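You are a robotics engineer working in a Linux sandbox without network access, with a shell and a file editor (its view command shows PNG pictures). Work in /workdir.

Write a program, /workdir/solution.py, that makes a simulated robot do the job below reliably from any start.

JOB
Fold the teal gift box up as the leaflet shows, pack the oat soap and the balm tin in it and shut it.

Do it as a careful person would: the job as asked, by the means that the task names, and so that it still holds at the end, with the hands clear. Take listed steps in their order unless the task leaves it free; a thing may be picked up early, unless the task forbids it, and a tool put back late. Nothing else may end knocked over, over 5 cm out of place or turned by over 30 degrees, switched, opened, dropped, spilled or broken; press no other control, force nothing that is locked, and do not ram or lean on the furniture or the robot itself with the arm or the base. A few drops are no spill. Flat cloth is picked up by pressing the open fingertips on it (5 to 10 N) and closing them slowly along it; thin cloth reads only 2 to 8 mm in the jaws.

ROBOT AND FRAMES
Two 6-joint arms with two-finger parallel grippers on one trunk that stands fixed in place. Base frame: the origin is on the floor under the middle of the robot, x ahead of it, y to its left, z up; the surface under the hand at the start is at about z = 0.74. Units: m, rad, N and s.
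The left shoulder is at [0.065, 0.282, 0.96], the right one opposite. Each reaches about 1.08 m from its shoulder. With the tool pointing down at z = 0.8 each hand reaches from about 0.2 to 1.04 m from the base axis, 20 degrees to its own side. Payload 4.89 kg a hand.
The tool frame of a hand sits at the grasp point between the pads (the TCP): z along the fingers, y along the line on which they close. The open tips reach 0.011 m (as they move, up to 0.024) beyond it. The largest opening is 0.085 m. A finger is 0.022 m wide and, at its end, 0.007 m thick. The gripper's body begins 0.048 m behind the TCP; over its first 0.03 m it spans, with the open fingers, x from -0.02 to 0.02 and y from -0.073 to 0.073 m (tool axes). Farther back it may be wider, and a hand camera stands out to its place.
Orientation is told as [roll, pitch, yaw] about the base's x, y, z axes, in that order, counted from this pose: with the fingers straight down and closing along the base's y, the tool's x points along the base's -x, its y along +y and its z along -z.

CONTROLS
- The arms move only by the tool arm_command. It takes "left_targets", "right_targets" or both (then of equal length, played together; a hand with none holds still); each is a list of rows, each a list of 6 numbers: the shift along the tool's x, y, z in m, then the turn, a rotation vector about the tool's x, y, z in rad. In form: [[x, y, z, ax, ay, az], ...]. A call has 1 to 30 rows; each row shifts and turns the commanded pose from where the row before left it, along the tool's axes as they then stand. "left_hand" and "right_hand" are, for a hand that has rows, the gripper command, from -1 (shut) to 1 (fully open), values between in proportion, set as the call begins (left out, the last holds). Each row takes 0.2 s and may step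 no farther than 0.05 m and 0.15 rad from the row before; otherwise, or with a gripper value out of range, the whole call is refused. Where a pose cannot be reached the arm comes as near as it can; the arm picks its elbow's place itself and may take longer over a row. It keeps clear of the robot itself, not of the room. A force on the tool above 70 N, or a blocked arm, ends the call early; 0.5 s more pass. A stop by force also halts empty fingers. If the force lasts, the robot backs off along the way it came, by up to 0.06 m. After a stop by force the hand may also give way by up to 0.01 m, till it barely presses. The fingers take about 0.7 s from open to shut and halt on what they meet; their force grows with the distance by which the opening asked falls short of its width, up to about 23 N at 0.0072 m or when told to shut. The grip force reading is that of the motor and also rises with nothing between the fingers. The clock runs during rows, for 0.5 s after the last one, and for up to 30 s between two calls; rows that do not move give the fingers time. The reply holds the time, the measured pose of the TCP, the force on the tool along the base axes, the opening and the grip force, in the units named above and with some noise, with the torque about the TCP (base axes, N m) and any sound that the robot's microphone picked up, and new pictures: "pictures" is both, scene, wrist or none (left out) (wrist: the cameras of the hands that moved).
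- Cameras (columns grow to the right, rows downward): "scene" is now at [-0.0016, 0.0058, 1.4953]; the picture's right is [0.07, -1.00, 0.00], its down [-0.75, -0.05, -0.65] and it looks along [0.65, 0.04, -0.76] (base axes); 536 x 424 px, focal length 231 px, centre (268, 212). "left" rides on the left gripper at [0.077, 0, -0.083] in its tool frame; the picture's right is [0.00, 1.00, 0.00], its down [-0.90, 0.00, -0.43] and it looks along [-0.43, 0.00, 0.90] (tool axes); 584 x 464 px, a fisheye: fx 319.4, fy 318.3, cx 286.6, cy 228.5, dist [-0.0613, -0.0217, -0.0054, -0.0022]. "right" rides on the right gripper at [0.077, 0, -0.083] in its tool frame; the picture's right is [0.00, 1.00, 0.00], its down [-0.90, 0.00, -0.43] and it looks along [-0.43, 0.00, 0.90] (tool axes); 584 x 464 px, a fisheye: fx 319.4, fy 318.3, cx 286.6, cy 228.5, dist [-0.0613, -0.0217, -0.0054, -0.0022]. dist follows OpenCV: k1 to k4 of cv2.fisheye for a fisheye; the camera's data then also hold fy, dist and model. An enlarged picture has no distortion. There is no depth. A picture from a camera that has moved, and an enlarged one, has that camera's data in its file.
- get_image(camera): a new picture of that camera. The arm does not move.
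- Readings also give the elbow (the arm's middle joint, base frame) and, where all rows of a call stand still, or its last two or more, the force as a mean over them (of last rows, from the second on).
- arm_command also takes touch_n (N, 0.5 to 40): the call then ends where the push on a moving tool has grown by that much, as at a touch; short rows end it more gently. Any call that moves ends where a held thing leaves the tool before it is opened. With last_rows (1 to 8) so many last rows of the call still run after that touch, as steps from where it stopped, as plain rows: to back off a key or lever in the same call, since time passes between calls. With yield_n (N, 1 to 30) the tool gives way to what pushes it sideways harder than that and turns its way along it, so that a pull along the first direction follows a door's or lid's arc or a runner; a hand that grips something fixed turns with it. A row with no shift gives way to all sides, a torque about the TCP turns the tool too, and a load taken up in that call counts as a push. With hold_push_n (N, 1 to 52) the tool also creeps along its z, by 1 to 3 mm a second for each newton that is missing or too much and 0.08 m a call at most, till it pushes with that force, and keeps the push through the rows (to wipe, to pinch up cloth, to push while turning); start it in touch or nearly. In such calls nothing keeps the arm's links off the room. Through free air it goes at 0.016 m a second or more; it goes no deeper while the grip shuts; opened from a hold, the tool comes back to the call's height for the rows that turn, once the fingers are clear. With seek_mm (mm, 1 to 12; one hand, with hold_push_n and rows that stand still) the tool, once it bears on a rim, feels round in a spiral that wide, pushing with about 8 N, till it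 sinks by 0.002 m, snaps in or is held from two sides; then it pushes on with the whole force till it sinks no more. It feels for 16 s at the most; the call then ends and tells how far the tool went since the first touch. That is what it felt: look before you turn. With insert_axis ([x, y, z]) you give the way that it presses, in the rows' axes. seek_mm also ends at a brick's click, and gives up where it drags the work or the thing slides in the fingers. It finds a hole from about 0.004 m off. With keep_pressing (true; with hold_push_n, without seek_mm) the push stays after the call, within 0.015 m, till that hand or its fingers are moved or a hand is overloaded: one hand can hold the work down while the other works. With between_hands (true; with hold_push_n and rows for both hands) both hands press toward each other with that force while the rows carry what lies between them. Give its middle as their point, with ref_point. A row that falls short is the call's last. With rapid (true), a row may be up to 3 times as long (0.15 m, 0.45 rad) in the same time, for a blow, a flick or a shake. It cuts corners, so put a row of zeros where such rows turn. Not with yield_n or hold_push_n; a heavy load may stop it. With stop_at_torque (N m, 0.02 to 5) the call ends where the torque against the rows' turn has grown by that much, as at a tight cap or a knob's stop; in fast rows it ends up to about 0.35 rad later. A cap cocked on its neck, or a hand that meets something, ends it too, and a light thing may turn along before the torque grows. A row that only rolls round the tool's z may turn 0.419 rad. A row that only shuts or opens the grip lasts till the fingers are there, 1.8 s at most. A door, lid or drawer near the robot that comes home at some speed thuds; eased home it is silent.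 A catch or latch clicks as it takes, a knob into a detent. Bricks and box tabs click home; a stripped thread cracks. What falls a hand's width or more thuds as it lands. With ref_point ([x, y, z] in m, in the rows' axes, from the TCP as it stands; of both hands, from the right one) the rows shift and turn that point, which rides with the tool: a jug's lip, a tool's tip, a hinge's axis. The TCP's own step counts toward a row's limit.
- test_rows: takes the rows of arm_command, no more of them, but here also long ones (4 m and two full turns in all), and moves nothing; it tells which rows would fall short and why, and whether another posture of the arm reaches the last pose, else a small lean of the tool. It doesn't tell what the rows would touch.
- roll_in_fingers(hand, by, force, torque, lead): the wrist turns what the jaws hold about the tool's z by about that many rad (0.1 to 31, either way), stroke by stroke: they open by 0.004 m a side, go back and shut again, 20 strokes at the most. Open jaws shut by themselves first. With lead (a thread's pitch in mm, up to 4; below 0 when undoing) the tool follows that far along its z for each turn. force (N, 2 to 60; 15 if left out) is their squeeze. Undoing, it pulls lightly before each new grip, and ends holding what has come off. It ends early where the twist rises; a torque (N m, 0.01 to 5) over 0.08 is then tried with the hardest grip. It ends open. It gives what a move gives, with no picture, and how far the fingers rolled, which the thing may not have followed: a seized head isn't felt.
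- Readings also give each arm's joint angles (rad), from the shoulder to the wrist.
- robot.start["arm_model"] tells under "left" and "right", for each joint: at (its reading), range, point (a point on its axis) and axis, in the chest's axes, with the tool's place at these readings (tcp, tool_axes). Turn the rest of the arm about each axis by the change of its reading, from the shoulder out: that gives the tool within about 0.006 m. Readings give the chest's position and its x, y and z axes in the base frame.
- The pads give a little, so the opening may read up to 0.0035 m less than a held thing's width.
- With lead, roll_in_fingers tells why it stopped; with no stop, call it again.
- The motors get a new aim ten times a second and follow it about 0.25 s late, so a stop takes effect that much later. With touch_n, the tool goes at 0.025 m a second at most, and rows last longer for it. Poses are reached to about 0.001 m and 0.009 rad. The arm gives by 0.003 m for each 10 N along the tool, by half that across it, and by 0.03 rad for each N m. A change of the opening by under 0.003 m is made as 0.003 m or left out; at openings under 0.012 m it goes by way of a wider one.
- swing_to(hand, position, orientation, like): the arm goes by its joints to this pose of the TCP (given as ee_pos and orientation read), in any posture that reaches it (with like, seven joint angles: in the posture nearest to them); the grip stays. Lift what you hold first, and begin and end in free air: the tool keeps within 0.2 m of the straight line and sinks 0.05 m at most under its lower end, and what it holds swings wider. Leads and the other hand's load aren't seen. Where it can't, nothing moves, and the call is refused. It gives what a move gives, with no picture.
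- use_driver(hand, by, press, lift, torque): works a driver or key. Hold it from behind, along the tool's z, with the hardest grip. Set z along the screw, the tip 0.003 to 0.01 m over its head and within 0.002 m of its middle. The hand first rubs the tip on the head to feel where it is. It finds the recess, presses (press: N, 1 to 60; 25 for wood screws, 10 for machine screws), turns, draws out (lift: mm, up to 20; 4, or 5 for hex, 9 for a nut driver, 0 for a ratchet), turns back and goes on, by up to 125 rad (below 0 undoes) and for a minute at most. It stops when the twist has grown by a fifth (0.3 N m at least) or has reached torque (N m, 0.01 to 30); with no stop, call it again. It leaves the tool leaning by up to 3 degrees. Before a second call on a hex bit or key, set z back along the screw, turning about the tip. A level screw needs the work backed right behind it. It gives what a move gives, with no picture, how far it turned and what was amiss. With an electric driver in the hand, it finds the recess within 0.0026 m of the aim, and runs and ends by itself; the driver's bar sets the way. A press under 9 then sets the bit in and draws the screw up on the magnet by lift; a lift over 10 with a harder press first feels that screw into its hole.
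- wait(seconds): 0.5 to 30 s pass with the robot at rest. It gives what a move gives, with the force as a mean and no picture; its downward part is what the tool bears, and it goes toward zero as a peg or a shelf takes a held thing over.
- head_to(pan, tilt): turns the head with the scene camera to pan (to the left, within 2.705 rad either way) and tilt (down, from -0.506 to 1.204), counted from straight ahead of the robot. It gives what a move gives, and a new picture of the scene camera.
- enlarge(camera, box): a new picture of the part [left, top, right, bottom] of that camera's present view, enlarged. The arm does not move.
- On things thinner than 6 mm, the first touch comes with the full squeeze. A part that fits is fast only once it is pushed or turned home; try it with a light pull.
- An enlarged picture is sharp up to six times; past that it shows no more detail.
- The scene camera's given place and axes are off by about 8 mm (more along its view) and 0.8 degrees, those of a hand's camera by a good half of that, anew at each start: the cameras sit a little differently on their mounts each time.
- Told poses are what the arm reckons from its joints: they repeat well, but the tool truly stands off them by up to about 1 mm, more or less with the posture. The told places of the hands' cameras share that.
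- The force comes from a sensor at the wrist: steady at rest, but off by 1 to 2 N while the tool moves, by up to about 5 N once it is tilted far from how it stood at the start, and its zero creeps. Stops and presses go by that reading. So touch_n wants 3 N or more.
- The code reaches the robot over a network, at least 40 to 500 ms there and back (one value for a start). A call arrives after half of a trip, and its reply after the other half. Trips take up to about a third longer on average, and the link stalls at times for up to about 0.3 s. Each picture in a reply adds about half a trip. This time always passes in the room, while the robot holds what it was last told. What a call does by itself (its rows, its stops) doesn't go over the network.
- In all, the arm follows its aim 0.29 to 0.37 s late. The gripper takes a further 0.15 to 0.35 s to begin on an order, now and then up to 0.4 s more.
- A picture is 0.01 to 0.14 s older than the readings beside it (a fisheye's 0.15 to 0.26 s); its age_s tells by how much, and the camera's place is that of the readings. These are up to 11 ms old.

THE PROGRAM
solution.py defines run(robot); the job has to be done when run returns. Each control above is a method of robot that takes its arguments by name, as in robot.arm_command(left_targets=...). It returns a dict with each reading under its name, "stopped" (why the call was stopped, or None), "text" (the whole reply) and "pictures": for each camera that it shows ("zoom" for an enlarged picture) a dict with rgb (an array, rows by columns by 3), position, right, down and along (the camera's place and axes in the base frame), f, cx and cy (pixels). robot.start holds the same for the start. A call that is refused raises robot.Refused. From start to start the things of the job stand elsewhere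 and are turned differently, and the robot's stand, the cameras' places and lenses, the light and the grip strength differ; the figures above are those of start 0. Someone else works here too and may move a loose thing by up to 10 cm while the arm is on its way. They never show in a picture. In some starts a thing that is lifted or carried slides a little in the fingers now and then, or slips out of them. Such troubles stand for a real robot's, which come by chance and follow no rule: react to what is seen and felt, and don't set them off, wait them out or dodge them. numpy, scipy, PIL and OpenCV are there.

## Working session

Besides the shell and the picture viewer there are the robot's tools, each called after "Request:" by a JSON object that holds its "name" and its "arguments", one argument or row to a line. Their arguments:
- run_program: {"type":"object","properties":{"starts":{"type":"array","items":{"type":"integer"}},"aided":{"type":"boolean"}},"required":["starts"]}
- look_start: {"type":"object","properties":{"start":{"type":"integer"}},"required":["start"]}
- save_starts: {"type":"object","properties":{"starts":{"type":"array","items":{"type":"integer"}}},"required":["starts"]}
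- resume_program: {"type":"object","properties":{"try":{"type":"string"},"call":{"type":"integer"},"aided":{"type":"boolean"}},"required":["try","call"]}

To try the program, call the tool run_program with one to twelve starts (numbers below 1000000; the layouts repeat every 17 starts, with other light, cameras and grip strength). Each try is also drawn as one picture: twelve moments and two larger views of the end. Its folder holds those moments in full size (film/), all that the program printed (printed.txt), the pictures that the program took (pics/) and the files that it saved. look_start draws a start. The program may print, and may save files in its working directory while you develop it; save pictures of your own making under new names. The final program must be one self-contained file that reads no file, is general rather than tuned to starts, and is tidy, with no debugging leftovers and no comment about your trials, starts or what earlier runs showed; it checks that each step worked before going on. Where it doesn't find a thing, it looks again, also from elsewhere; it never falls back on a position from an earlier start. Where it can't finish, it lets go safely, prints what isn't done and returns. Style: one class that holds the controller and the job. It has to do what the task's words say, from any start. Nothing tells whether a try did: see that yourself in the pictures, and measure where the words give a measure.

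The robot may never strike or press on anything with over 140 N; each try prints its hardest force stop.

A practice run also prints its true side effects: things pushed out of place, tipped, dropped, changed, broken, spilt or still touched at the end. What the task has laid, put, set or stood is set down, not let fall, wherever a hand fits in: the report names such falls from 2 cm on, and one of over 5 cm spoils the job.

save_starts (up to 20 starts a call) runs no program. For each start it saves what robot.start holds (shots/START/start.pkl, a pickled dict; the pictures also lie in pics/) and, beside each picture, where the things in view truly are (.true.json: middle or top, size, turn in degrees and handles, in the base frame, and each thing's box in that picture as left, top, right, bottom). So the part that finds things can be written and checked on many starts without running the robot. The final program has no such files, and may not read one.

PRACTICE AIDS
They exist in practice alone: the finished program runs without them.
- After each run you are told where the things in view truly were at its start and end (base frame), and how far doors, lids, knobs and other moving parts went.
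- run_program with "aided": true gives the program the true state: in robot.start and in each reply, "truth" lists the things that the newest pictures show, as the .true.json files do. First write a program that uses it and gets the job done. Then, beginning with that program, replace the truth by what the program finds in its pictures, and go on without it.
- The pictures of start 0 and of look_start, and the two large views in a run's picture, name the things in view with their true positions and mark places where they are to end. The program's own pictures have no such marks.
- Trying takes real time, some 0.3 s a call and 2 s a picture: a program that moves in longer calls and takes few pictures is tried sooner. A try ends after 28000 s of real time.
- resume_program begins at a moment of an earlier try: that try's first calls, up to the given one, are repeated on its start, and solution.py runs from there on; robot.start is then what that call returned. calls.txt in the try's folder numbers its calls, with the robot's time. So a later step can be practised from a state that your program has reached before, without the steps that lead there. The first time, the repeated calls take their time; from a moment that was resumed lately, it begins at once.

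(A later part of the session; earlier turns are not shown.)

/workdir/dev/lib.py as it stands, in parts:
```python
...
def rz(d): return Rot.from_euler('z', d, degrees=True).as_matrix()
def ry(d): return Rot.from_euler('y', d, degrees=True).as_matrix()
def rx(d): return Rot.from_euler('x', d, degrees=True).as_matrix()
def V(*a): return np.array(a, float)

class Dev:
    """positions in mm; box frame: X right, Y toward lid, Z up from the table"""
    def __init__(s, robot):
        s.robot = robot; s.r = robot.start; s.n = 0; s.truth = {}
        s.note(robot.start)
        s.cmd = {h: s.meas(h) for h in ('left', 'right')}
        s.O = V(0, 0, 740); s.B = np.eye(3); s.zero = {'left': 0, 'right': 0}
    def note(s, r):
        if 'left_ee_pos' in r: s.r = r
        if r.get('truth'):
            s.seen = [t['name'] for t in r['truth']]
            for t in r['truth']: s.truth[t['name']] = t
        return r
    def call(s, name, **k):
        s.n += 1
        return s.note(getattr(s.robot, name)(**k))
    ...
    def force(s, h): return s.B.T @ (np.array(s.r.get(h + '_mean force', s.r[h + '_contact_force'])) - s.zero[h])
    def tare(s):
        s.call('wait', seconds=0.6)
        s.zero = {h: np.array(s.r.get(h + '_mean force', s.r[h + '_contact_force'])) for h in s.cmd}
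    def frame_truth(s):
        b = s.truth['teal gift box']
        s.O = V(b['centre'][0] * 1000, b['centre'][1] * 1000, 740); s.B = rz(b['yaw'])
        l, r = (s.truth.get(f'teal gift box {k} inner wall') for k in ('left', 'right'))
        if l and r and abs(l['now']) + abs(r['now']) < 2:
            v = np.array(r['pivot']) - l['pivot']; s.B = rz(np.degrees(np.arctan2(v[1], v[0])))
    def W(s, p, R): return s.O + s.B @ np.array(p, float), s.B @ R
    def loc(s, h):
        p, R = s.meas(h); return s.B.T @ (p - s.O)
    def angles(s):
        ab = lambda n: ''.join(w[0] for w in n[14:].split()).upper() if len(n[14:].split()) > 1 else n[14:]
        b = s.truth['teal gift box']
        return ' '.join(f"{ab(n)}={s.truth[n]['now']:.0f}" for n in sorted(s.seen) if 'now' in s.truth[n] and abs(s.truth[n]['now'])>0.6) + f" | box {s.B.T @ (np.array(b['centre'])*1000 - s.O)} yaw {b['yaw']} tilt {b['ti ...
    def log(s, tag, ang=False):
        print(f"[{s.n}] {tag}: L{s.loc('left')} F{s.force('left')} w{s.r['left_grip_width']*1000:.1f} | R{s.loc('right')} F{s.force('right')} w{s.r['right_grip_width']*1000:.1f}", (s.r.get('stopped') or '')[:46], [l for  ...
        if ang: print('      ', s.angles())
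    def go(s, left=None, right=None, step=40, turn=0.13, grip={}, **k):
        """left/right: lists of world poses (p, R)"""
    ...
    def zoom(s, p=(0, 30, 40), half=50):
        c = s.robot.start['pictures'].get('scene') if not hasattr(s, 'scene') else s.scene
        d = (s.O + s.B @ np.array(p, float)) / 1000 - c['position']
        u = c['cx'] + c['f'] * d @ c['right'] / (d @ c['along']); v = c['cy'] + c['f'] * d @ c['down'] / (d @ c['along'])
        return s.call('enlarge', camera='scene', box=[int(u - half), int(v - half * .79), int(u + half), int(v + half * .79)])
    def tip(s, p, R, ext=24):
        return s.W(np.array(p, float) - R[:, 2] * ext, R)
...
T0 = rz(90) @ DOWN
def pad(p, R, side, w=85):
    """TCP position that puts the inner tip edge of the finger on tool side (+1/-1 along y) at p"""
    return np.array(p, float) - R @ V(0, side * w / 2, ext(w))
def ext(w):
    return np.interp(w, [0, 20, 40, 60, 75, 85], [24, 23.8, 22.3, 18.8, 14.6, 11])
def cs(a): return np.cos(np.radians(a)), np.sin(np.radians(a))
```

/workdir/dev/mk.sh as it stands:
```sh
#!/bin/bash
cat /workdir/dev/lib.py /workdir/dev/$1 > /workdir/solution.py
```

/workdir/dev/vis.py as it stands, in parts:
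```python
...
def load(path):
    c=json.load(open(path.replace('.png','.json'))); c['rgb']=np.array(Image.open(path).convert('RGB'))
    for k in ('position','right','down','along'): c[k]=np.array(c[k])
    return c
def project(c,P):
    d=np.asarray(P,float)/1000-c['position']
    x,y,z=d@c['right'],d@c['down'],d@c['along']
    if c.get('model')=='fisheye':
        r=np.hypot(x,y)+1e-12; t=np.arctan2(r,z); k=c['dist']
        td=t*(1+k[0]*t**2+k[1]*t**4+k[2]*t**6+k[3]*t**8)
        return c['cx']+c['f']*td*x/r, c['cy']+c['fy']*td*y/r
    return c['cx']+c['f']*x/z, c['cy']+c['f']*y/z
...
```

Request:
{"name": "run_program", "arguments": {
  "starts": [13],
  "aided": true
}}

```text
start 13: the program ran to its end; ended at 61 s after 38 calls; force stops 0; side effects: gift box is still touched; gift box back is still touched; picture: runs/009_start13/film.png
truly, at the start (base frame, m): teal gift box middle [0.625, -0.059, 0.741], turned -86.0 degrees; oat soap middle [0.769, 0.23, 0.749], turned -104.0 degrees; teal gift box inside top [0.629, -0.059, 0.743], turned -86.0 degrees; balm tin middle [0.658, -0.347, 0.749], turned -82.0 degrees; teal gift box left inner wall middle [0.61, 0.134, 0.741], turned to 0.0 degrees (shut 90.0, open 0.0); teal gift box right inner wall middle [0.64, -0.253, 0.741], turned to 0.0 degrees (shut 90.0, open 0.0); teal gift box left wall top middle [0.612, 0.1, 0.741], turned to 0.0 degrees (shut 90.0, open 0.0); teal gift box right wall top middle [0.637, -0.219, 0.741], turned to 0.0 degrees (shut 90.0, open 0.0); teal gift box left outer wall middle [0.615, 0.065, 0.741], turned to -0.0 degrees (shut 90.0, open 0.0); teal gift box left back ear middle [0.7, 0.061, 0.741], turned to 0.0 degrees (shut 90.0, open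 0.0); teal gift box right outer wall middle [0.634, -0.184, 0.741], turned to -0.0 degrees (shut 90.0, open 0.0); teal gift box right front ear middle [0.55, -0.179, 0.741], turned to -0.0 degrees (shut 90.0, open 0.0); teal gift box left front ear middle [0.532, 0.048, 0.741], turned to -0.0 degrees (shut 90.0, open 0.0); teal gift box right back ear middle [0.717, -0.166, 0.741], turned to 0.0 degrees (shut 90.0, open 0.0); teal gift box left lid wing middle [0.786, 0.059, 0.741], turned to 0.0 degrees (shut 90.0, open 0.0); teal gift box right lid wing middle [0.802, -0.151, 0.741], turned to 0.0 degrees (shut 90.0, open 0.0)
truly, at the end (base frame, m): teal gift box middle [0.629, -0.058, 0.741], turned -85.0 degrees; oat soap middle [0.769, 0.23, 0.749], turned -104.0 degrees; teal gift box inside top [0.633, -0.058, 0.743], turned -85.0 degrees; balm tin middle [0.658, -0.347, 0.749], turned -82.0 degrees; teal gift box front wall middle [0.545, -0.066, 0.744], turned to 5.0 degrees (shut 90.0, open 0.0); teal gift box back wall middle [0.714, -0.05, 0.741], turned to 0.0 degrees (shut 90.0, open 0.0); teal gift box left outer wall middle [0.617, 0.066, 0.742], turned to 0.1 degrees (shut 90.0, open 0.0); teal gift box right front ear middle [0.556, -0.179, 0.744], turned to 0.0 degrees (shut 90.0, open 0.0); teal gift box left back ear middle [0.702, 0.063, 0.742], turned to 0.0 degrees (shut 90.0, open 0.0); teal gift box left front ear middle [0.535, 0.047, 0.744], turned to 0.0 degrees (shut 90.0, open 0.0); teal gift box left wall top middle [0.614, 0.101, 0.742], turned to -0.0 degrees (shut 90.0, open 0.0); teal gift box right outer wall middle [0.641, -0.182, 0.742], turned to 0.1 degrees (shut 90.0, open 0.0); teal gift box left inner wall middle [0.611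, 0.135, 0.742], turned to -0.0 degrees (shut 90.0, open 0.0); teal gift box right wall top middle [0.644, -0.217, 0.742], turned to 0.0 degrees (shut 90.0, open 0.0); teal gift box right back ear middle [0.724, -0.163, 0.742], turned to 0.0 degrees (shut 90.0, open 0.0); teal gift box lid middle [0.798, -0.042, 0.741], turned to -0.0 degrees (shut 90.0, open 0.0)
truly, parts that move: teal gift box left inner wall turns from 90 (shut) to 0 (open) degrees: 0 at the start, 0 to 0 on the way, -0 at the end; teal gift box right inner wall turns from 90 (shut) to 0 (open) degrees: 0 at the start, 0 to 0 on the way, 0 at the end; teal gift box left wall top turns from 90 (shut) to 0 (open) degrees: 0 at the start, 0 to 0 on the way, -0 at the end; teal gift box right wall top turns from 90 (shut) to 0 (open) degrees: 0 at the start, 0 to 0 on the way, 0 at the end; teal gift box left outer wall turns from 90 (shut) to 0 (open) degrees: -0 at the start, -0 to 0.1 on the way, 0.1 at the end; teal gift box left back ear turns from 90 (shut) to 0 (open) degrees: 0 at the start, 0 to 0 on the way, 0 at the end; teal gift box right outer wall turns from 90 (shut) to 0 (open) degrees: -0 at the start, -0 to 0.1 on the way, 0.1 at the end; teal gift box right front ear turns from 90 (shut) to 0 (open) degrees: -0 at the start, -0 to -0 on the way, 0 at the end
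  17.8] F[-1.8 -0.6 25.3] w85.5 | R[ 35.2 -73.7  17.3] F[ 0.7 -9.1  1.6] w85.5  
[8] edge: L[-32.5  11.3  17.4] F[-2.1 -0.1 24.9] w85.5 | R[ 35.2 -72.8  17.2] F[  2.7 -10.    1.8] w85.5  
[9] edge: L[-32.6  11.4  17.3] F[-2.  -0.1 24.7] w85.5 | R[ 35.3 -72.3  17.1] F[  2.7 -11.    2.3] w85.5  
rad 55
[11] a20: L[-32.8  11.8  17.3] F[-2.3  0.8 24.7] w86.1 | R[ 35.5 -68.1  34.3] F[ 2.8 -9.3 -2.1] w85.5  
       FW=15 | box [-0.7  4.1  1. ] yaw -85.0 tilt 0
[13] a40: L[-32.8  11.9  17.7] F[-1.3  0.7 23.1] w86.1 | R[ 34.7 -55.7  52.9] F[-0.1 -0.3 -1.2] w85.1  
       FW=5 | box [-0.7  4.1  1. ] yaw -84.0 tilt 0
[15] a60: L[-32.8  11.8  17.7] F[-1.1  0.8 23.1] w86.1 | R[ 35.2 -41.1  65.3] F[-0.1 -0.6 -0.6] w85.1  
       FW=5 | box [-0.7  4.1  1. ] yaw -84.0 tilt 0
[17] rel: L[-32.8  11.8  17.7] F[-1.7  0.6 22.7] w86.1 | R[ 34.6 -84.4  72.1] F[-0.4  0.5 -0.7] w85.1  
       FW=5 | box [-0.7  4.1  1. ] yaw -84.0 tilt 0
[20] y-100: L[-32.8  11.8  17.7] F[-1.1  0.4 22.9] w86.1 | R[ 35.3 -60.3  31.8] F[-0.2 -0.6 -0.9] w85.1  
       FW=5 | box [-0.7  4.1  1. ] yaw -84.0 tilt 0
[22] y-90: L[-32.8  11.8  17.7] F[-1.1  0.3 22.9] w86.1 | R[ 35.2 -49.2  41.8] F[-0.4  0.2 -0.6] w85.1  
       FW=5 | box [-0.7  4.1  1. ] yaw -84.0 tilt 0
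[24] y-80: L[-32.7  11.8  17.7] F[-1.1  0.3 22.9] w86.1 | R[ 35.1 -39.5  51.6] F[-0.  -0.3 -0.9] w85.1  
       FW=5 | box [-0.7  4.1  1. ] yaw -84.0 tilt 0
[26] y-70: L[-32.7  11.8  17.7] F[-1.1  0.3 22.9] w86.1 | R[ 34.5 -29.3  56.6] F[-0.1 -0.3 -0.5] w85.1  
       FW=5 | box [-0.7  4.1  1. ] yaw -84.0 tilt 0
[28] y-58: L[-32.7  11.8  17.7] F[-1.   0.3 22.9] w86.1 | R[ 35.3 -17.2  56.4] F[-0.5 -0.6 -0.9] w85.1  
       FW=5 | box [-0.7  4.1  1. ] yaw -84.0 tilt 0
[30] y-70: L[-32.7  11.8  17.7] F[-1.1  0.4 22.9] w86.1 | R[ 34.9 -29.4  56.4] F[-0.4 -0.3 -0.3] w85.1  
       FW=5 | box [-0.7  4.1  1. ] yaw -84.0 tilt 0
[32] y-80: L[-32.7  11.8  17.7] F[-1.   0.4 22.9] w86.1 | R[ 34.4 -39.6  56.8] F[-0.4  0.1 -0.5] w85.1  
       FW=5 | box [-0.7  4.1  1. ] yaw -84.0 tilt 0
[34] y-90: L[-32.7  11.8  17.7] F[-1.   0.4 22.9] w86.1 | R[ 35.  -49.8  57. ] F[-0.2 -0.1 -0.3] w85.1  
       FW=5 | box [-0.7  4.1  1. ] yaw -84.0 tilt 0
[36] y-125: L[-32.7  11.8  17.7] F[-1.   0.5 22.9] w86.1 | R[ 35.  -85.3  56.3] F[-0.4  0.3 -0.5] w85.1  
       FW=5 | box [-0.7  4.1  1. ] yaw -85.0 tilt 0
[38] rel10: L[-32.7  11.8  17.7] F[-0.9  0.5 22.9] w86.1 | R[ 35.  -85.3  56.3] F[-0.4  0.4 -0.4] w85.1  
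       FW=5 | box [-0.7  4.1  1. ] yaw -85.0 tilt 0
```

```bash
cd /workdir/dev; cat >> lib.py <<'EOF'
import sys
class Tee:
    def __init__(s): s.f = open('log.txt', 'w')
    def write(s, t): s.f.write(t); s.f.flush()
    def flush(s): pass
def quiet(): sys.stdout = Tee()
EOF
cat > e4.py <<'EOF'
def run(robot):
    d = Dev(robot); d.call('get_image',camera='scene'); d.frame_truth()
    RL = ry(-40) @ rz(-90) @ T0
    RR = rx(15) @ rz(90) @ T0     # camera to +X, closing along Y
    side = 1 if RR[1,1] < 0 else -1
    P = lambda y,z,R=RR: d.W(pad((45,y,z),R,side),R)
    d.go(right=P(-125,40)); d.go(right=P(-122,2))
    rad=58
    d.go(right=[P(-54-rad,2)]+[P(-54-rad*cs(a)[0],rad*cs(a)[1]-4) for a in range(12,41,7)]);d.zoom(); d.log(f'a40',True)
    RC = T0
    for y,z in ((-80,36),(-125,36),(-115,8),(-85,30),(-70,36),(-56,40),(-110,40)):
        d.go(right=[P(y,z)]*3,step=10); d.zoom(); d.log(f'y{y}',True)
    d.call('wait',seconds=10); d.zoom(); d.log('rel10',True)
    RC = ry(25)@T0
    d.go(right=[P(-120,70),d.tip((70,-130,70),RC)],grip={'right':0})
    for y,z in ((-130,30),(-66,40),(-50,40),(-100,40),(-50,40),(-35,35),(-100,40),(-50,40),(-20,25),(-100,40)):
        d.go(right=[d.tip((70,y,z),RC)]*3,step=15); 
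        if (y,z) not in ((-50,40),(-130,30)): d.zoom(); d.log(f'y{y}',True)
EOF
./mk.sh e4.py
```

```text
(no output)
```

Request:
{"name": "resume_program", "arguments": {
  "try": "009_start13",
  "call": 17,
  "aided": true
}}

```text
start 13: the program crashed; ended at 30 s after 4 calls; force stops 0; side effects: gift box is still touched; gift box front is still touched; gift box back is still touched; picture: runs/010_start13/film.png
truly, at the start (base frame, m): teal gift box middle [0.625, -0.059, 0.741], turned -86.0 degrees; oat soap middle [0.769, 0.23, 0.749], turned -104.0 degrees; teal gift box inside top [0.629, -0.059, 0.743], turned -86.0 degrees; balm tin middle [0.658, -0.347, 0.749], turned -82.0 degrees; teal gift box left inner wall middle [0.61, 0.134, 0.741], turned to 0.0 degrees (shut 90.0, open 0.0); teal gift box right inner wall middle [0.64, -0.253, 0.741], turned to 0.0 degrees (shut 90.0, open 0.0); teal gift box left wall top middle [0.612, 0.1, 0.741], turned to 0.0 degrees (shut 90.0, open 0.0); teal gift box right wall top middle [0.637, -0.219, 0.741], turned to 0.0 degrees (shut 90.0, open 0.0); teal gift box left outer wall middle [0.615, 0.065, 0.741], turned to -0.0 degrees (shut 90.0, open 0.0); teal gift box left back ear middle [0.7, 0.061, 0.741], turned to 0.0 degrees (shut 90.0, open 0.0); teal gift box right outer wall middle [0.634, -0.184, 0.741], turned to -0.0 degrees (shut 90.0, open 0.0); teal gift box right front ear middle [0.55, -0.179, 0.741], turned to -0.0 degrees (shut 90.0, open 0.0); teal gift box left front ear middle [0.532, 0.048, 0.741], turned to -0.0 degrees (shut 90.0, open 0.0); teal gift box right back ear middle [0.717, -0.166, 0.741], turned to 0.0 degrees (shut 90.0, open 0.0);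 teal gift box left lid wing middle [0.786, 0.059, 0.741], turned to 0.0 degrees (shut 90.0, open 0.0); teal gift box right lid wing middle [0.802, -0.151, 0.741], turned to 0.0 degrees (shut 90.0, open 0.0)
truly, at the end (base frame, m): teal gift box middle [0.631, -0.057, 0.741], turned -84.0 degrees; oat soap middle [0.769, 0.23, 0.749], turned -104.0 degrees; teal gift box inside top [0.635, -0.057, 0.743], turned -84.0 degrees; balm tin middle [0.658, -0.347, 0.749], turned -82.0 degrees; teal gift box front wall middle [0.552, -0.066, 0.76], turned to 36.4 degrees (shut 90.0, open 0.0); teal gift box right front ear middle [0.566, -0.179, 0.759], turned to 0.0 degrees (shut 90.0, open 0.0); teal gift box back wall middle [0.716, -0.048, 0.741], turned to 0.0 degrees (shut 90.0, open 0.0); teal gift box left outer wall middle [0.618, 0.067, 0.742], turned to 0.1 degrees (shut 90.0, open 0.0); teal gift box left back ear middle [0.702, 0.065, 0.742], turned to 0.0 degrees (shut 90.0, open 0.0); teal gift box right outer wall middle [0.645, -0.182, 0.742], turned to 0.0 degrees (shut 90.0, open 0.0); teal gift box left front ear middle [0.541, 0.047, 0.759], turned to 0.0 degrees (shut 90.0, open 0.0); teal gift box left wall top middle [0.614, 0.102, 0.742], turned to -0.0 degrees (shut 90.0, open 0.0); teal gift box right wall top middle [0.649, -0.216, 0.742], turned to 0.0 degrees (shut 90.0, open 0.0); teal gift box left inner wall middle [0.61, 0.136, 0.742], turned to -0.0 degrees (shut 90.0, open 0.0); teal gift box right back ear middle [0.727, -0.161, 0.742], turned to 0.0 degrees (shut 90.0, open 0.0); teal gift box lid middle [0.8, -0.039, 0.741], turned to -0.0 degrees (shut 90.0, open 0.0)
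truly, parts that move: teal gift box left inner wall turns from 90 (shut) to 0 (open) degrees: 0 at the start, 0 to 0 on the way, -0 at the end; teal gift box right inner wall turns from 90 (shut) to 0 (open) degrees: 0 at the start, 0 to 0 on the way, 0 at the end; teal gift box left wall top turns from 90 (shut) to 0 (open) degrees: 0 at the start, 0 to 0 on the way, -0 at the end; teal gift box right wall top turns from 90 (shut) to 0 (open) degrees: 0 at the start, 0 to 0 on the way, 0 at the end; teal gift box left outer wall turns from 90 (shut) to 0 (open) degrees: -0 at the start, -0 to 0.1 on the way, 0.1 at the end; teal gift box left back ear turns from 90 (shut) to 0 (open) degrees: 0 at the start, 0 to 0 on the way, 0 at the end; teal gift box right outer wall turns from 90 (shut) to 0 (open) degrees: -0 at the start, -0 to 0.1 on the way, 0 at the end; teal gift box right front ear turns from 90 (shut) to 0 (open) degrees: -0 at the start, -0 to -0 on the way, 0 at the end
Traceback (most recent call last):
  File "solution.py", line 110, in run
    d.go(right=[P(-54-rad,2)]+[P(-54-rad*cs(a)[0],rad*cs(a)[1]-4) for a in range(12,41,7)]);d.zoom(); d.log(f'a40',True)
                                                                                            ~~~~~~^^
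  File "solution.py", line 82, in zoom
    d = (s.O + s.B @ np.array(p, float)) / 1000 - c['position']
                                                  ~^^^^^^^^^^^^
TypeError: 'NoneType' object is not subscriptable
```

```bash
cd /workdir/dev; python3 - <<'EOF'
s=open('lib.py').read()
s=s.replace("        if r.get('truth'):","        if 'scene' in (r.get('pictures') or {}): s.scene = r['pictures']['scene']\n        if r.get('truth'):")
s=s.replace("s.robot.start['pictures'].get('scene') if not hasattr(s, 'scene') else s.scene","s.scene")
s=s.replace("        if ang: print('      ', s.angles())\n","")
s=s.replace("if 'sound' in l or 'hear' in l or 'micro' in l] or '')","if 'sound' in l or 'hear' in l or 'micro' in l] or '', s.angles() if ang else '')")
s=s.replace("""L{s.loc('left')} F{s.force('left')} w{s.r['left_grip_width']*1000:.1f} | R{s.loc('right')} F{s.force('right')} w{s.r['right_grip_width']*1000:.1f}""","""L{f(s.loc('left'),0)} F{f(s.force('left'))} w{s.r['left_grip_width']*1000:.0f} R{f(s.loc('right'),0)} F{f(s.force('right'))} w{s.r['right_grip_width']*1000:.0f}""")
s=s.replace("""| box {s.B.T @ (np.array(b['centre'])*1000 - s.O)} yaw {b['yaw']} tilt {b['tilt']}""","""|{f(s.B.T @ (np.array(b['centre'])*1000 - s.O),0)} y{b['yaw']:.0f} t{b['tilt']}""")
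s=s.replace("class Dev:","def f(v,n=1): return '('+','.join(f'{x:.{n}f}' for x in v)+')'\nclass Dev:")
open('lib.py','w').write(s)
EOF
./mk.sh e4.py
```

```text
(no output)
```

Request:
{"name": "resume_program", "arguments": {
  "try": "009_start13",
  "call": 17,
  "aided": true
}}

```text
start 13: the program ran to its end; ended at 86 s after 38 calls; force stops 0; side effects: gift box is still touched; picture: runs/011_start13/film.png
truly, at the start (base frame, m): teal gift box middle [0.625, -0.059, 0.741], turned -86.0 degrees; oat soap middle [0.769, 0.23, 0.749], turned -104.0 degrees; teal gift box inside top [0.629, -0.059, 0.743], turned -86.0 degrees; balm tin middle [0.658, -0.347, 0.749], turned -82.0 degrees; teal gift box left inner wall middle [0.61, 0.134, 0.741], turned to 0.0 degrees (shut 90.0, open 0.0); teal gift box right inner wall middle [0.64, -0.253, 0.741], turned to 0.0 degrees (shut 90.0, open 0.0); teal gift box left wall top middle [0.612, 0.1, 0.741], turned to 0.0 degrees (shut 90.0, open 0.0); teal gift box right wall top middle [0.637, -0.219, 0.741], turned to 0.0 degrees (shut 90.0, open 0.0); teal gift box left outer wall middle [0.615, 0.065, 0.741], turned to -0.0 degrees (shut 90.0, open 0.0); teal gift box left back ear middle [0.7, 0.061, 0.741], turned to 0.0 degrees (shut 90.0, open 0.0); teal gift box right outer wall middle [0.634, -0.184, 0.741], turned to -0.0 degrees (shut 90.0, open 0.0); teal gift box right front ear middle [0.55, -0.179, 0.741], turned to -0.0 degrees (shut 90.0, open 0.0); teal gift box left front ear middle [0.532, 0.048, 0.741], turned to -0.0 degrees (shut 90.0, open 0.0); teal gift box right back ear middle [0.717, -0.166, 0.741], turned to 0.0 degrees (shut 90.0, open 0.0); teal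 gift box left lid wing middle [0.786, 0.059, 0.741], turned to 0.0 degrees (shut 90.0, open 0.0); teal gift box right lid wing middle [0.802, -0.151, 0.741], turned to 0.0 degrees (shut 90.0, open 0.0)
truly, at the end (base frame, m): teal gift box middle [0.661, -0.033, 0.741], turned -57.0 degrees; oat soap middle [0.769, 0.23, 0.749], turned -104.0 degrees; teal gift box inside top [0.664, -0.031, 0.743], turned -57.0 degrees; balm tin middle [0.658, -0.347, 0.749], turned -82.0 degrees; teal gift box front wall middle [0.594, -0.077, 0.758], turned to 31.4 degrees (shut 90.0, open 0.0); teal gift box left outer wall middle [0.592, 0.072, 0.742], turned to 0.1 degrees (shut 90.0, open 0.0); teal gift box back wall middle [0.733, 0.014, 0.741], turned to -0.0 degrees (shut 90.0, open 0.0); teal gift box left front ear middle [0.532, 0.018, 0.757], turned to 0.0 degrees (shut 90.0, open 0.0); teal gift box right front ear middle [0.657, -0.172, 0.757], turned to 0.0 degrees (shut 90.0, open 0.0); teal gift box left back ear middle [0.669, 0.109, 0.742], turned to 0.1 degrees (shut 90.0, open 0.0); teal gift box left wall top middle [0.573, 0.101, 0.742], turned to -0.0 degrees (shut 90.0, open 0.0); teal gift box right outer wall middle [0.73, -0.137, 0.742], turned to 0.0 degrees (shut 90.0, open 0.0); teal gift box right back ear middle [0.794, -0.081, 0.742], turned to 0.1 degrees (shut 90.0, open 0.0); teal gift box left inner wall middle [0.554, 0.129, 0.742], turned to -0.0 degrees (shut 90.0, open 0.0); teal gift box right wall top middle [0.749, -0.166, 0.742], turned to 0.0 degrees (shut 90.0, open 0.0); teal gift box lid middle [0.803, 0.061, 0.741], turned to 0.0 degrees (shut 90.0, open 0.0)
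truly, parts that move: teal gift box left inner wall turns from 90 (shut) to 0 (open) degrees: 0 at the start, 0 to 0 on the way, -0 at the end; teal gift box right inner wall turns from 90 (shut) to 0 (open) degrees: 0 at the start, 0 to 0 on the way, 0 at the end; teal gift box left wall top turns from 90 (shut) to 0 (open) degrees: 0 at the start, 0 to 0 on the way, -0 at the end; teal gift box right wall top turns from 90 (shut) to 0 (open) degrees: 0 at the start, 0 to 0 on the way, 0 at the end; teal gift box left outer wall turns from 90 (shut) to 0 (open) degrees: -0 at the start, -0 to 0.1 on the way, 0.1 at the end; teal gift box left back ear turns from 90 (shut) to 0 (open) degrees: 0 at the start, 0 to 0.1 on the way, 0.1 at the end; teal gift box right outer wall turns from 90 (shut) to 0 (open) degrees: -0 at the start, -0 to 0.1 on the way, 0 at the end; teal gift box right front ear turns from 90 (shut) to 0 (open) degrees: -0 at the start, -0 to -0 on the way, 0 at the end
[5] a40: L(-32,9,17) F(3.1,4.0,22.1) w86 R(45,-63,56) F(1.4,-9.6,3.1) w86   FW=36 |(-1,2,1) y-84 t0
[7] y-80: L(-32,9,17) F(2.8,4.0,21.6) w86 R(45,-44,59) F(-0.7,-6.5,2.2) w86   FW=56 |(-1,3,1) y-83 t0
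[9] y-125: L(-32,9,17) F(2.8,3.7,21.9) w86 R(45,-87,58) F(-1.1,0.3,0.3) w85   FW=26 |(-1,3,1) y-83 t0
[11] y-115: L(-32,9,17) F(2.9,3.5,21.9) w86 R(45,-77,29) F(-1.0,0.7,0.9) w85   FW=26 |(-1,3,1) y-83 t0
[13] y-85: L(-32,9,17) F(2.9,3.9,21.7) w86 R(45,-48,53) F(-1.2,-4.6,1.8) w85   FW=50 |(-1,3,1) y-83 t0
[15] y-70: L(-32,9,17) F(3.0,3.8,21.7) w86 R(45,-32,58) F(0.0,-3.9,2.0) w85   FW=66 |(-1,3,1) y-84 t0
[17] y-56: L(-32,12,17) F(4.9,14.8,20.4) w86 R(46,-21,60) F(1.8,-12.2,0.5) w86   FW=74 |(-1,6,1) y-82 t0
[19] y-110: L(-32,10,17) F(3.6,4.7,21.1) w87 R(45,-71,62) F(-1.2,0.3,0.8) w85   FW=37 |(-1,5,1) y-82 t0
[21] rel10: L(-32,9,17) F(3.6,4.3,21.2) w87 R(45,-71,62) F(-1.3,0.5,0.8) w85   FW=37 |(-1,5,1) y-82 t0
[25] y-66: L(-32,12,17) F(4.3,14.0,19.9) w87 R(81,-67,61) F(2.8,-8.4,0.8) w0   FW=72 |(-4,9,1) y-78 t0
[28] y-100: L(-32,10,16) F(2.7,5.8,20.0) w88 R(80,-99,61) F(-0.1,0.4,0.9) w0   FW=40 |(-9,14,1) y-72 t0
[31] y-35: L(-33,9,15) F(-0.7,5.5,17.2) w88 R(80,-35,56) F(-0.9,-0.2,2.1) w0   FW=29 |(-22,34,1) y-57 t0
[33] y-100: L(-33,10,15) F(-0.5,5.9,17.0) w88 R(81,-100,62) F(-0.1,0.7,1.2) w0   FW=31 |(-22,34,1) y-57 t0
[36] y-20: L(-33,9,15) F(-0.3,5.7,17.1) w88 R(80,-20,46) F(-1.0,-0.5,1.7) w0   FW=22 |(-22,34,1) y-57 t0
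[38] y-100: L(-33,9,15) F(-0.2,5.9,17.0) w88 R(80,-99,62) F(-0.9,0.5,1.3) w0   FW=31 |(-22,34,1) y-57 t0
```

```bash
cd /workdir/dev; ls ../runs/007*/pics/*left.png; python3 - <<'EOF'
from vis import *
import glob
c=load(sorted(glob.glob('../runs/007*/pics/*left.png'))[-1])
X,Z=np.meshgrid(np.arange(-200,200,.5),np.arange(400,-40,-.5))
P=np.stack([620+X,-150+0*X,976+Z],-1)
u,v=project(c,P); im=cv2.remap(c['rgb'],u.astype('f4'),v.astype('f4'),cv2.INTER_CUBIC)
im=(255*(im/255.)**.55).astype('u1')
for x in range(-200,200,20):
    cv2.line(im,((x+200)*2,0),((x+200)*2,880),(255,255,0) if x%100==0 else (120,120,200),1) if x%40==0 or x%100==0 else 0; cv2.putText(im,str(x),((x+200)*2-10,870),0,.3,(255,0,0))
for z in range(0,400,20):
    cv2.line(im,(0,(400-z)*2),(20,(400-z)*2),(255,0,0)); cv2.putText(im,str(z),(22,(400-z)*2+4),0,.35,(255,0,0))
Image.fromarray(im).save('../pics/o.png')
EOF
```

```text
../runs/007_start13/pics/000_left.png
../runs/007_start13/pics/014_left.png
```

View /workdir/pics/o.png

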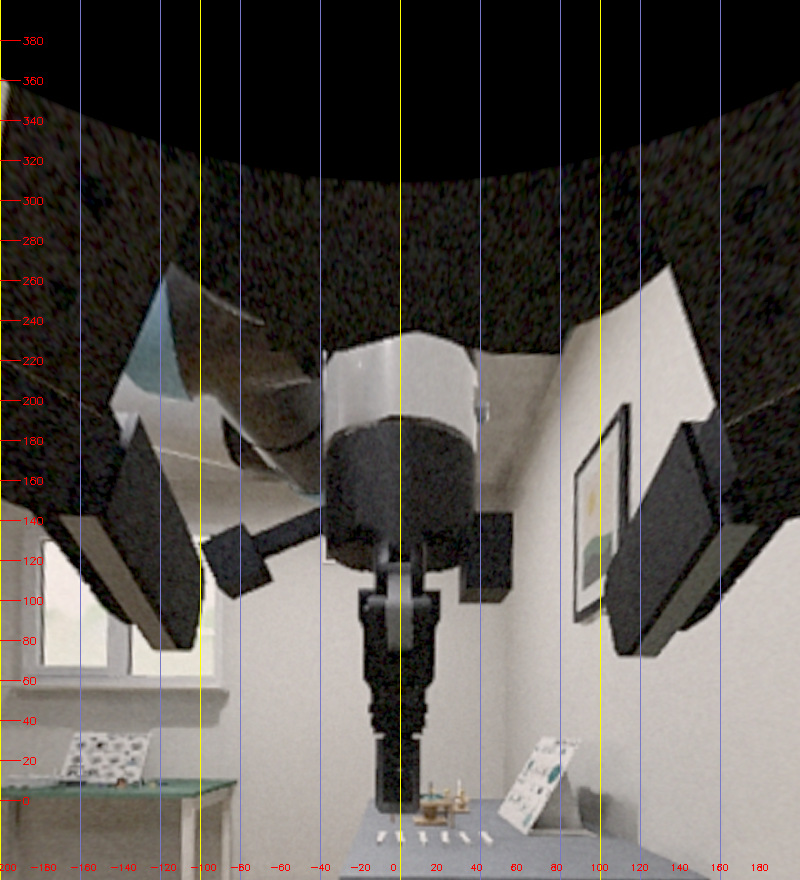

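```bash
cd /workdir/dev; cat > geo.py <<'EOF'
"""offline geometry: gripper, arm, box panels, renderer"""
import numpy as np, cv2, pickle
from scipy.spatial import cKDTree
from PIL import Image
from lib import *
def boxpts(lo,hi,res=2.5):
    ax=[np.linspace(a,b,max(2,int(np.ceil((b-a)/res))+1)) for a,b in zip(lo,hi)]
    G=np.stack(np.meshgrid(*ax,indexing='ij'),-1); m=np.ones(G.shape[:3],bool); m[1:-1,1:-1,1:-1]=False
    return G[m]
def link(a,b,r,hx):
    a,b=np.array(a,float),np.array(b,float); L=np.linalg.norm(b-a); u=(b-a)/L; n=V(-u[1],u[0])
    P=boxpts((-hx,-r,-r*.7),(hx,r,L+r*.7))
    return np.c_[P[:,0],a+P[:,1:2]*n+P[:,2:3]*u]
def cyl(a,b,r,res=4):
    a,b=np.array(a,float),np.array(b,float); L=np.linalg.norm(b-a); u=(b-a)/L
    n=np.cross(u,V(.3,.5,.81)); n/=np.linalg.norm(n); m=np.cross(u,n); out=[]
    for t,rr in [(t,r) for t in np.arange(0,L+res,res)]+[(t,q) for t in (0,L) for q in np.arange(res,r,res)]:
        an=np.arange(0,2*np.pi,res/rr); out.append(a+u*min(t,L)+rr*(np.outer(np.cos(an),n)+np.outer(np.sin(an),m)))
    return np.vstack(out)
_gc={}
def gripper(w):
    w=round(w)
    if w in _gc: return _gc[w]
    e=-32.7+np.sqrt(57**2-(w/2-5.5)**2); h=w/2; G={}
    dj=(np.interp(w,[0,40,85],[58,64,62]),np.interp(w,[0,40,85],[-68,-78,-86]))
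    for s,n in ((1,'+'),(-1,'-')):
        M=V(1,s,1)
        G['pad'+n]=boxpts((-11,h,e-38),(11,h+7,e),1.5)*M
        G['back'+n]=boxpts((-7.5,h+7,e-44),(7.5,h+13,e-7),2)*M
        G['knuck'+n]=np.vstack([link((h+7.5,e-45),(h+26,e-51),6,13),link((h+7.5,e-45),(13,-78),6.5,16)])*M
        G['coup'+n]=np.vstack([link((h+26,e-51),dj,6,13),link(dj,(35,-85),6,6)])*M
    G['body']=np.vstack([boxpts((-19,-19,-62),(19,19,-48),3),boxpts((-19,-32,-75),(19,32,-62),3),boxpts((-20,-43,-97),(20,43,-75),3),cyl((0,0,-96),(0,0,-190),39)])
    G['cam']=np.vstack([boxpts((-13,-15,-26),(13,15,0),3)@ry(-25.5).T+V(77,0,-83),cyl((70,0,-108),(38,0,-122),7)])
    G['block']=boxpts((-56,-18,-124),(-30,18,-80),3)
    _gc[w]=G; return G
# ---- arms
AM=pickle.load(open('/workdir/shots/16/start.pkl','rb'))['arm_model']
def fk(h,q,pts=False):
    m=AM[h]; R=np.eye(3); t=V(0,0,960); P=[]
    for i in range(7):
        p=np.array(m['point'][i])*1000; P.append((R@p+t,R@np.array(m['axis'][i])))
        if i==2: continue
        a=np.array(m['axis'][i]); Q=Rot.from_rotvec(a/np.linalg.norm(a)*(q[i]-m['at'][i])).as_matrix()
        t=t+R@(p-Q@p); R=R@Q
    p=R@(np.array(m['tcp'])*1000)+t; T=R@np.array(m['tool_axes']).T
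    return (p,T,P) if pts else (p,T)
def ik(h,p,R,q0=None):
    q=np.array(AM[h]['at'] if q0 is None else q0,float); lo,hi=np.array(AM[h]['range']).T
    for it in range(60):
        pp,T,P=fk(h,q,True); e=np.r_[p-pp,200*Rot.from_matrix(R@T.T).as_rotvec()]
        if np.linalg.norm(e)<.3: break
        J=np.array([np.r_[np.cross(a,pp-c),200*a] for c,a in P]).T
        dq=J.T@np.linalg.solve(J@J.T+np.eye(6)*30,e); q=np.clip(q+dq/max(1,np.abs(dq).max()/.3),lo,hi)
    return q,np.linalg.norm(e)
def armpts(h,q):
    p,T,P=fk(h,q,True); w2,a5=P[5]; w1,a4=P[4]; el=P[3][0]; z=T[:,2]; c=p-z*242
    u=(c-w2)/np.linalg.norm(c-w2); v=(w2-w1)/np.linalg.norm(w2-w1)
    return {'w3':cyl(p-z*190,c-z*58,40,6),'w2':cyl(w2-u*58,c,40,6),'w1':cyl(w1-v*55,w2,40,6),'fore':cyl(el,w1,42,8)}
# ---- box
def mirror(poly): return [(-x,y) for x,y in poly]
PAN={'base':(None,None,None,[(-93,-54),(93,-54),(93,54),(-93,54)]),
 'FW':('base',(0,-54),(-1,0),[(-90,-54),(90,-54),(90,-116),(-90,-116)]),
 'BW':('base',(0,54),(1,0),[(-90,54),(90,54),(90,117),(-90,117)]),
 'lid':('BW',(0,117),(1,0),[(-82,117),(82,117),(82,221.5),(-82,221.5)]),
 'TF':('lid',(0,221.5),(1,0),[(-77,221.5),(77,221.5),(77,263),(72,272),(63,277),(-63,277),(-72,272),(-77,263)])}
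for n,s in (('R',1),('L',-1)):
    m=(lambda p:p) if s>0 else mirror
    PAN[n+'FE']=('FW',(s*90,0),(0,-s),m([(90,-57),(133,-57),(137.5,-61),(137.5,-97),(113,-112),(90,-114)]))
    PAN[n+'BE']=('BW',(s*90,0),(0,-s),m([(90,57),(133,57),(137.5,61),(137.5,97),(113,112),(90,114)]))
    PAN[n+'OW']=('base',(s*93.3,0),(0,-s),m([(93.3,-55),(156.3,-55),(156.3,55),(93.3,55)]))
    PAN[n+'WT']=(n+'OW',(s*156.3,0),(0,-s),m([(156.3,-50),(163,-50),(163,50),(156.3,50)]))
    PAN[n+'IW']=(n+'WT',(s*163,0),(0,-s),m([(163,-50),(223.5,-47),(223.5,47),(163,50)]))
    PAN[n+'LW']=('lid',(s*82,0),(0,-s),m([(82,121),(95,123),(112,135),(126,152),(134,175),(134,197),(82,215)]))
def panel_T(ang):
    T={}
    for n,(par,piv,ax,poly) in PAN.items():
        if par is None: T[n]=(np.eye(3),V(0,0,1.5)); continue
        R,t=T[par]; Q=Rot.from_rotvec(V(*ax,0)*np.radians(ang.get(n,0))).as_matrix(); p=V(*piv,0)
        T[n]=(R@Q,t+R@(p-Q@p))
    return T
def polydist(poly,P):
    A=np.array(poly,float); B=np.roll(A,-1,0); E=B-A
    D=P[:,None,:2]-A; t=np.clip((D*E).sum(-1)/(E*E).sum(-1),0,1)
    d=np.linalg.norm(D-t[...,None]*E,axis=-1).min(1); cr=E[:,0]*D[...,1]-E[:,1]*D[...,0]
    d=np.where((cr>=0).all(1)|(cr<=0).all(1),-d,d); z=np.abs(P[:,2])-1.5
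    return np.where((d<0)&(z<0),np.maximum(d,z),np.hypot(np.maximum(d,0),np.maximum(z,0)))
_pp={}
def panel_pts(n,res=1.2):
    if n not in _pp:
        A=np.array(PAN[n][3]); G=np.stack(np.meshgrid(np.arange(A[:,0].min(),A[:,0].max()+res,res),np.arange(A[:,1].min(),A[:,1].max()+res,res),[0]),-1).reshape(-1,3)
        d=polydist(PAN[n][3],G); G=G[d<=0]; _pp[n]=(G,d[d<=0]>-1.2)
    return _pp[n]
def hand_parts(pose,w): return {k:P@pose[1].T+pose[0] for k,P in gripper(w).items()}
def near(hands,ang,lim=4):
    """hands: {name:(pose in box frame,w)} -> list of close pairs"""
    T=panel_T(ang); out=[]; H={h:hand_parts(*v) for h,v in hands.items()}
    for h,parts in H.items():
        for k,P in parts.items():
            if P[:,2].min()<lim: out.append((f'{h[0]}.{k}','table',P[:,2].min()))
            for n,(R,t) in T.items():
                Q=(P-t)@R; Q=Q[np.abs(Q[:,2])<lim+1.5]
                if len(Q):
                    d=polydist(PAN[n][3],Q).min()
                    if d<lim: out.append((f'{h[0]}.{k}',n,d))
    if len(H)==2:
        a,b=H.values(); tr=cKDTree(np.vstack(list(b.values())))
        d,k=min((tr.query(P)[0].min(),k) for k,P in a.items())
        if d<25: out.append((k,'otherhand',d))
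    return ' '.join(f'{a}:{b}={d:.0f}' for a,b,d in out)
def render(hands,ang,az=-60,el=30,c=(0,0,60),span=360,size=420,extra=[],label=''):
    T=panel_T(ang); Ps=[];Cs=[]
    v=V(cs(el)[0]*cs(az)[0],cs(el)[0]*cs(az)[1],cs(el)[1]); r=V(-cs(az)[1],cs(az)[0],0); u=np.cross(v,r)
    for n,(R,t) in T.items():
        G,e=panel_pts(n); sh=.55+.45*abs(R[:,2]@V(.3,-.5,.8)); col=np.tile((V(40,170,170) if R[:,2]@v>0 else V(60,190,110))*sh,(len(G),1)); col[e]=(0,50,50)
        Ps.append(G@R.T+t); Cs.append(col)
    for h,val in hands.items():
        for k,P in hand_parts(*val).items():
            b=V(220,90,90) if h[0]=='l' else V(90,110,230); b=V(240,220,60) if k[:3]=='pad' else b*{'c':.7,'b':1,'k':.85}[k[0]]
            Ps.append(P); dd=P@v; Cs.append(np.outer(.6+.4*(dd-dd.min())/(np.ptp(dd)+1e-9),b))
    for P in extra: Ps.append(P); dd=P@v; Cs.append(np.outer(.5+.5*(dd-dd.min())/(np.ptp(dd)+1e-9),V(180,180,180)))
    P=np.vstack(Ps)-c; C=np.vstack(Cs); o=np.argsort(P@v); P,C=P[o],C[o]; k=size/span
    x=(P@r*k+size/2).astype(int); y=(size/2-P@u*k).astype(int); im=np.full((size+4,size+4,3),255,'u1'); m=(x>=0)&(x<size)&(y>=0)&(y<size); x,y,C=x[m],y[m],C[m]
    n=max(2,min(4,int(2.2*k))); dx,dy=[a.ravel() for a in np.meshgrid(range(n),range(n))]
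    im[(y[:,None]+dy).ravel(),(x[:,None]+dx).ravel()]=np.repeat(C,n*n,0)
    cv2.putText(im,label,(4,14),0,.45,(200,0,0)); return im
def grid(ims,cols,out='/workdir/pics/g.png'):
    ims=ims+[np.full_like(ims[0],255)]*(-len(ims)%cols)
    Image.fromarray(np.vstack([np.hstack(ims[i:i+cols]) for i in range(0,len(ims),cols)])).save(out)
EOF
python3 - <<'EOF'
s=open('lib.py').read()
s=s.replace("    return np.interp(w, [0, 20, 40, 60, 75, 85], [24, 23.8, 22.3, 18.8, 14.6, 11])","    return -32.7 + np.sqrt(57 ** 2 - (w / 2 - 5.5) ** 2)")
open('lib.py','w').write(s)
from geo import *
print(fk('right',[0.325, 1.344, 0.0, 0.059, 0.977, 1.459, 0.232])[0])
RL=rx(-10)@T0; RC=rx(30)@T0
H={'l':((V(-50,30,3)-RL[:,2]*11,RL),85),'r':((V(55,-15,15)-RC[:,2]*24,RC),0)}
A={'FW':165}
print(near(H,A))
grid([render(H,A),render(H,A,az=0,el=0),render({},dict(FW=90,BW=90,RFE=90,RBE=90,LFE=90,LBE=90,ROW=90,RWT=90,RIW=90,LOW=90,RLW=90,LLW=90,TF=90,lid=30))],3)
EOF
```

```text
[759.2 -14.4 860.5]
l.pad+:table=1 l.pad+:base=-0 l.pad+:LOW=-1 l.pad-:table=1 l.pad-:base=-1 r.pad+:FW=-1 r.pad-:FW=-1
```

View /workdir/pics/g.png

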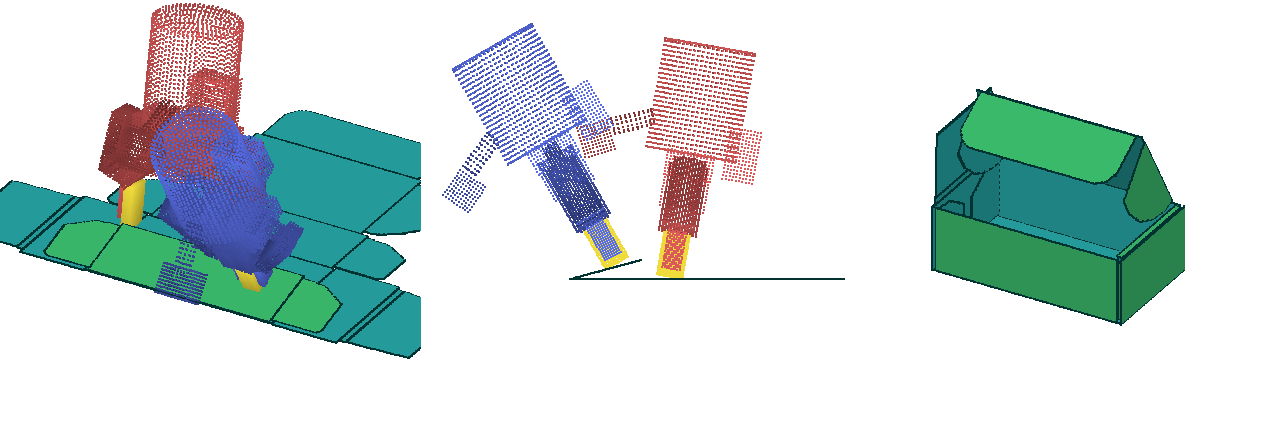

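```bash
cd /workdir/dev; cat > e5.py <<'EOF'
def run(robot):
    d = Dev(robot); d.frame_truth()
    RL = rx(-8) @ ry(0) @ T0
    RR = rx(10) @ rz(90) @ T0     # camera to +X, closing along Y
    side = 1 if RR[1,1] < 0 else -1
    P = lambda y,z,R=RR: d.W(pad((55,y,z),R,side),R)
    d.go(left=d.tip((-60,30,100),RL), right=P(-125,60), grip={'left':85,'right':85})
    d.go(left=d.tip((-40,28,14),RL,11), right=P(-122,12)); d.tare()
    d.go(left=d.tip((-40,28,-4),RL,11), right=P(-122,0.8), step=3); d.log('press')
    for k in range(2):
        rad=57.5
        d.go(right=[P(-118,.8),P(-54-rad,.8),P(-54-rad,.8)]+[P(-54-rad*cs(a)[0],.8+rad*cs(a)[1]) for a in range(7,43,7)]);d.zoom(); d.log(f'a40',True)
        d.go(right=[P(-122,45),P(-122,10),P(-122,.8)],step=15);d.zoom(); d.log(f'rel',True)
    RC = rx(20)@T0
    d.go(right=[P(-130,70),d.tip((60,-135,70),RC)])
    d.go(right=[d.tip((60,-135,30),RC)]*4,grip={'right':0})
    def C(a,r=45,off=12):
        c,s=cs(a); return d.tip((60,-54-r*c-off*s,max(6,1.5+r*s-off*c)),RC)
    for amax in (90,120,150,175):
        d.go(right=[d.tip((60,-135,6),RC)]*1+[C(a) for a in np.linspace(15,amax,12)],step=20); d.zoom(); d.log(f'to{amax}',True)
        d.go(right=[C(a) for a in np.linspace(amax,30,8)]+[d.tip((60,-135,20),RC)],step=30); d.zoom(); d.log(f'rel',True)
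    d.go(right=[C(a) for a in np.linspace(45,175,12)],step=20); d.call('wait',seconds=20);d.zoom(); d.log(f'dwell',True)
    d.go(right=[C(a) for a in np.linspace(amax,30,8)]+[d.tip((60,-135,20),RC)],step=30); d.zoom(); d.log(f'rel',True)
    d.call('wait',seconds=25);d.zoom(); d.log(f'later',True)
EOF
./mk.sh e5.py
```

```text
(no output)
```

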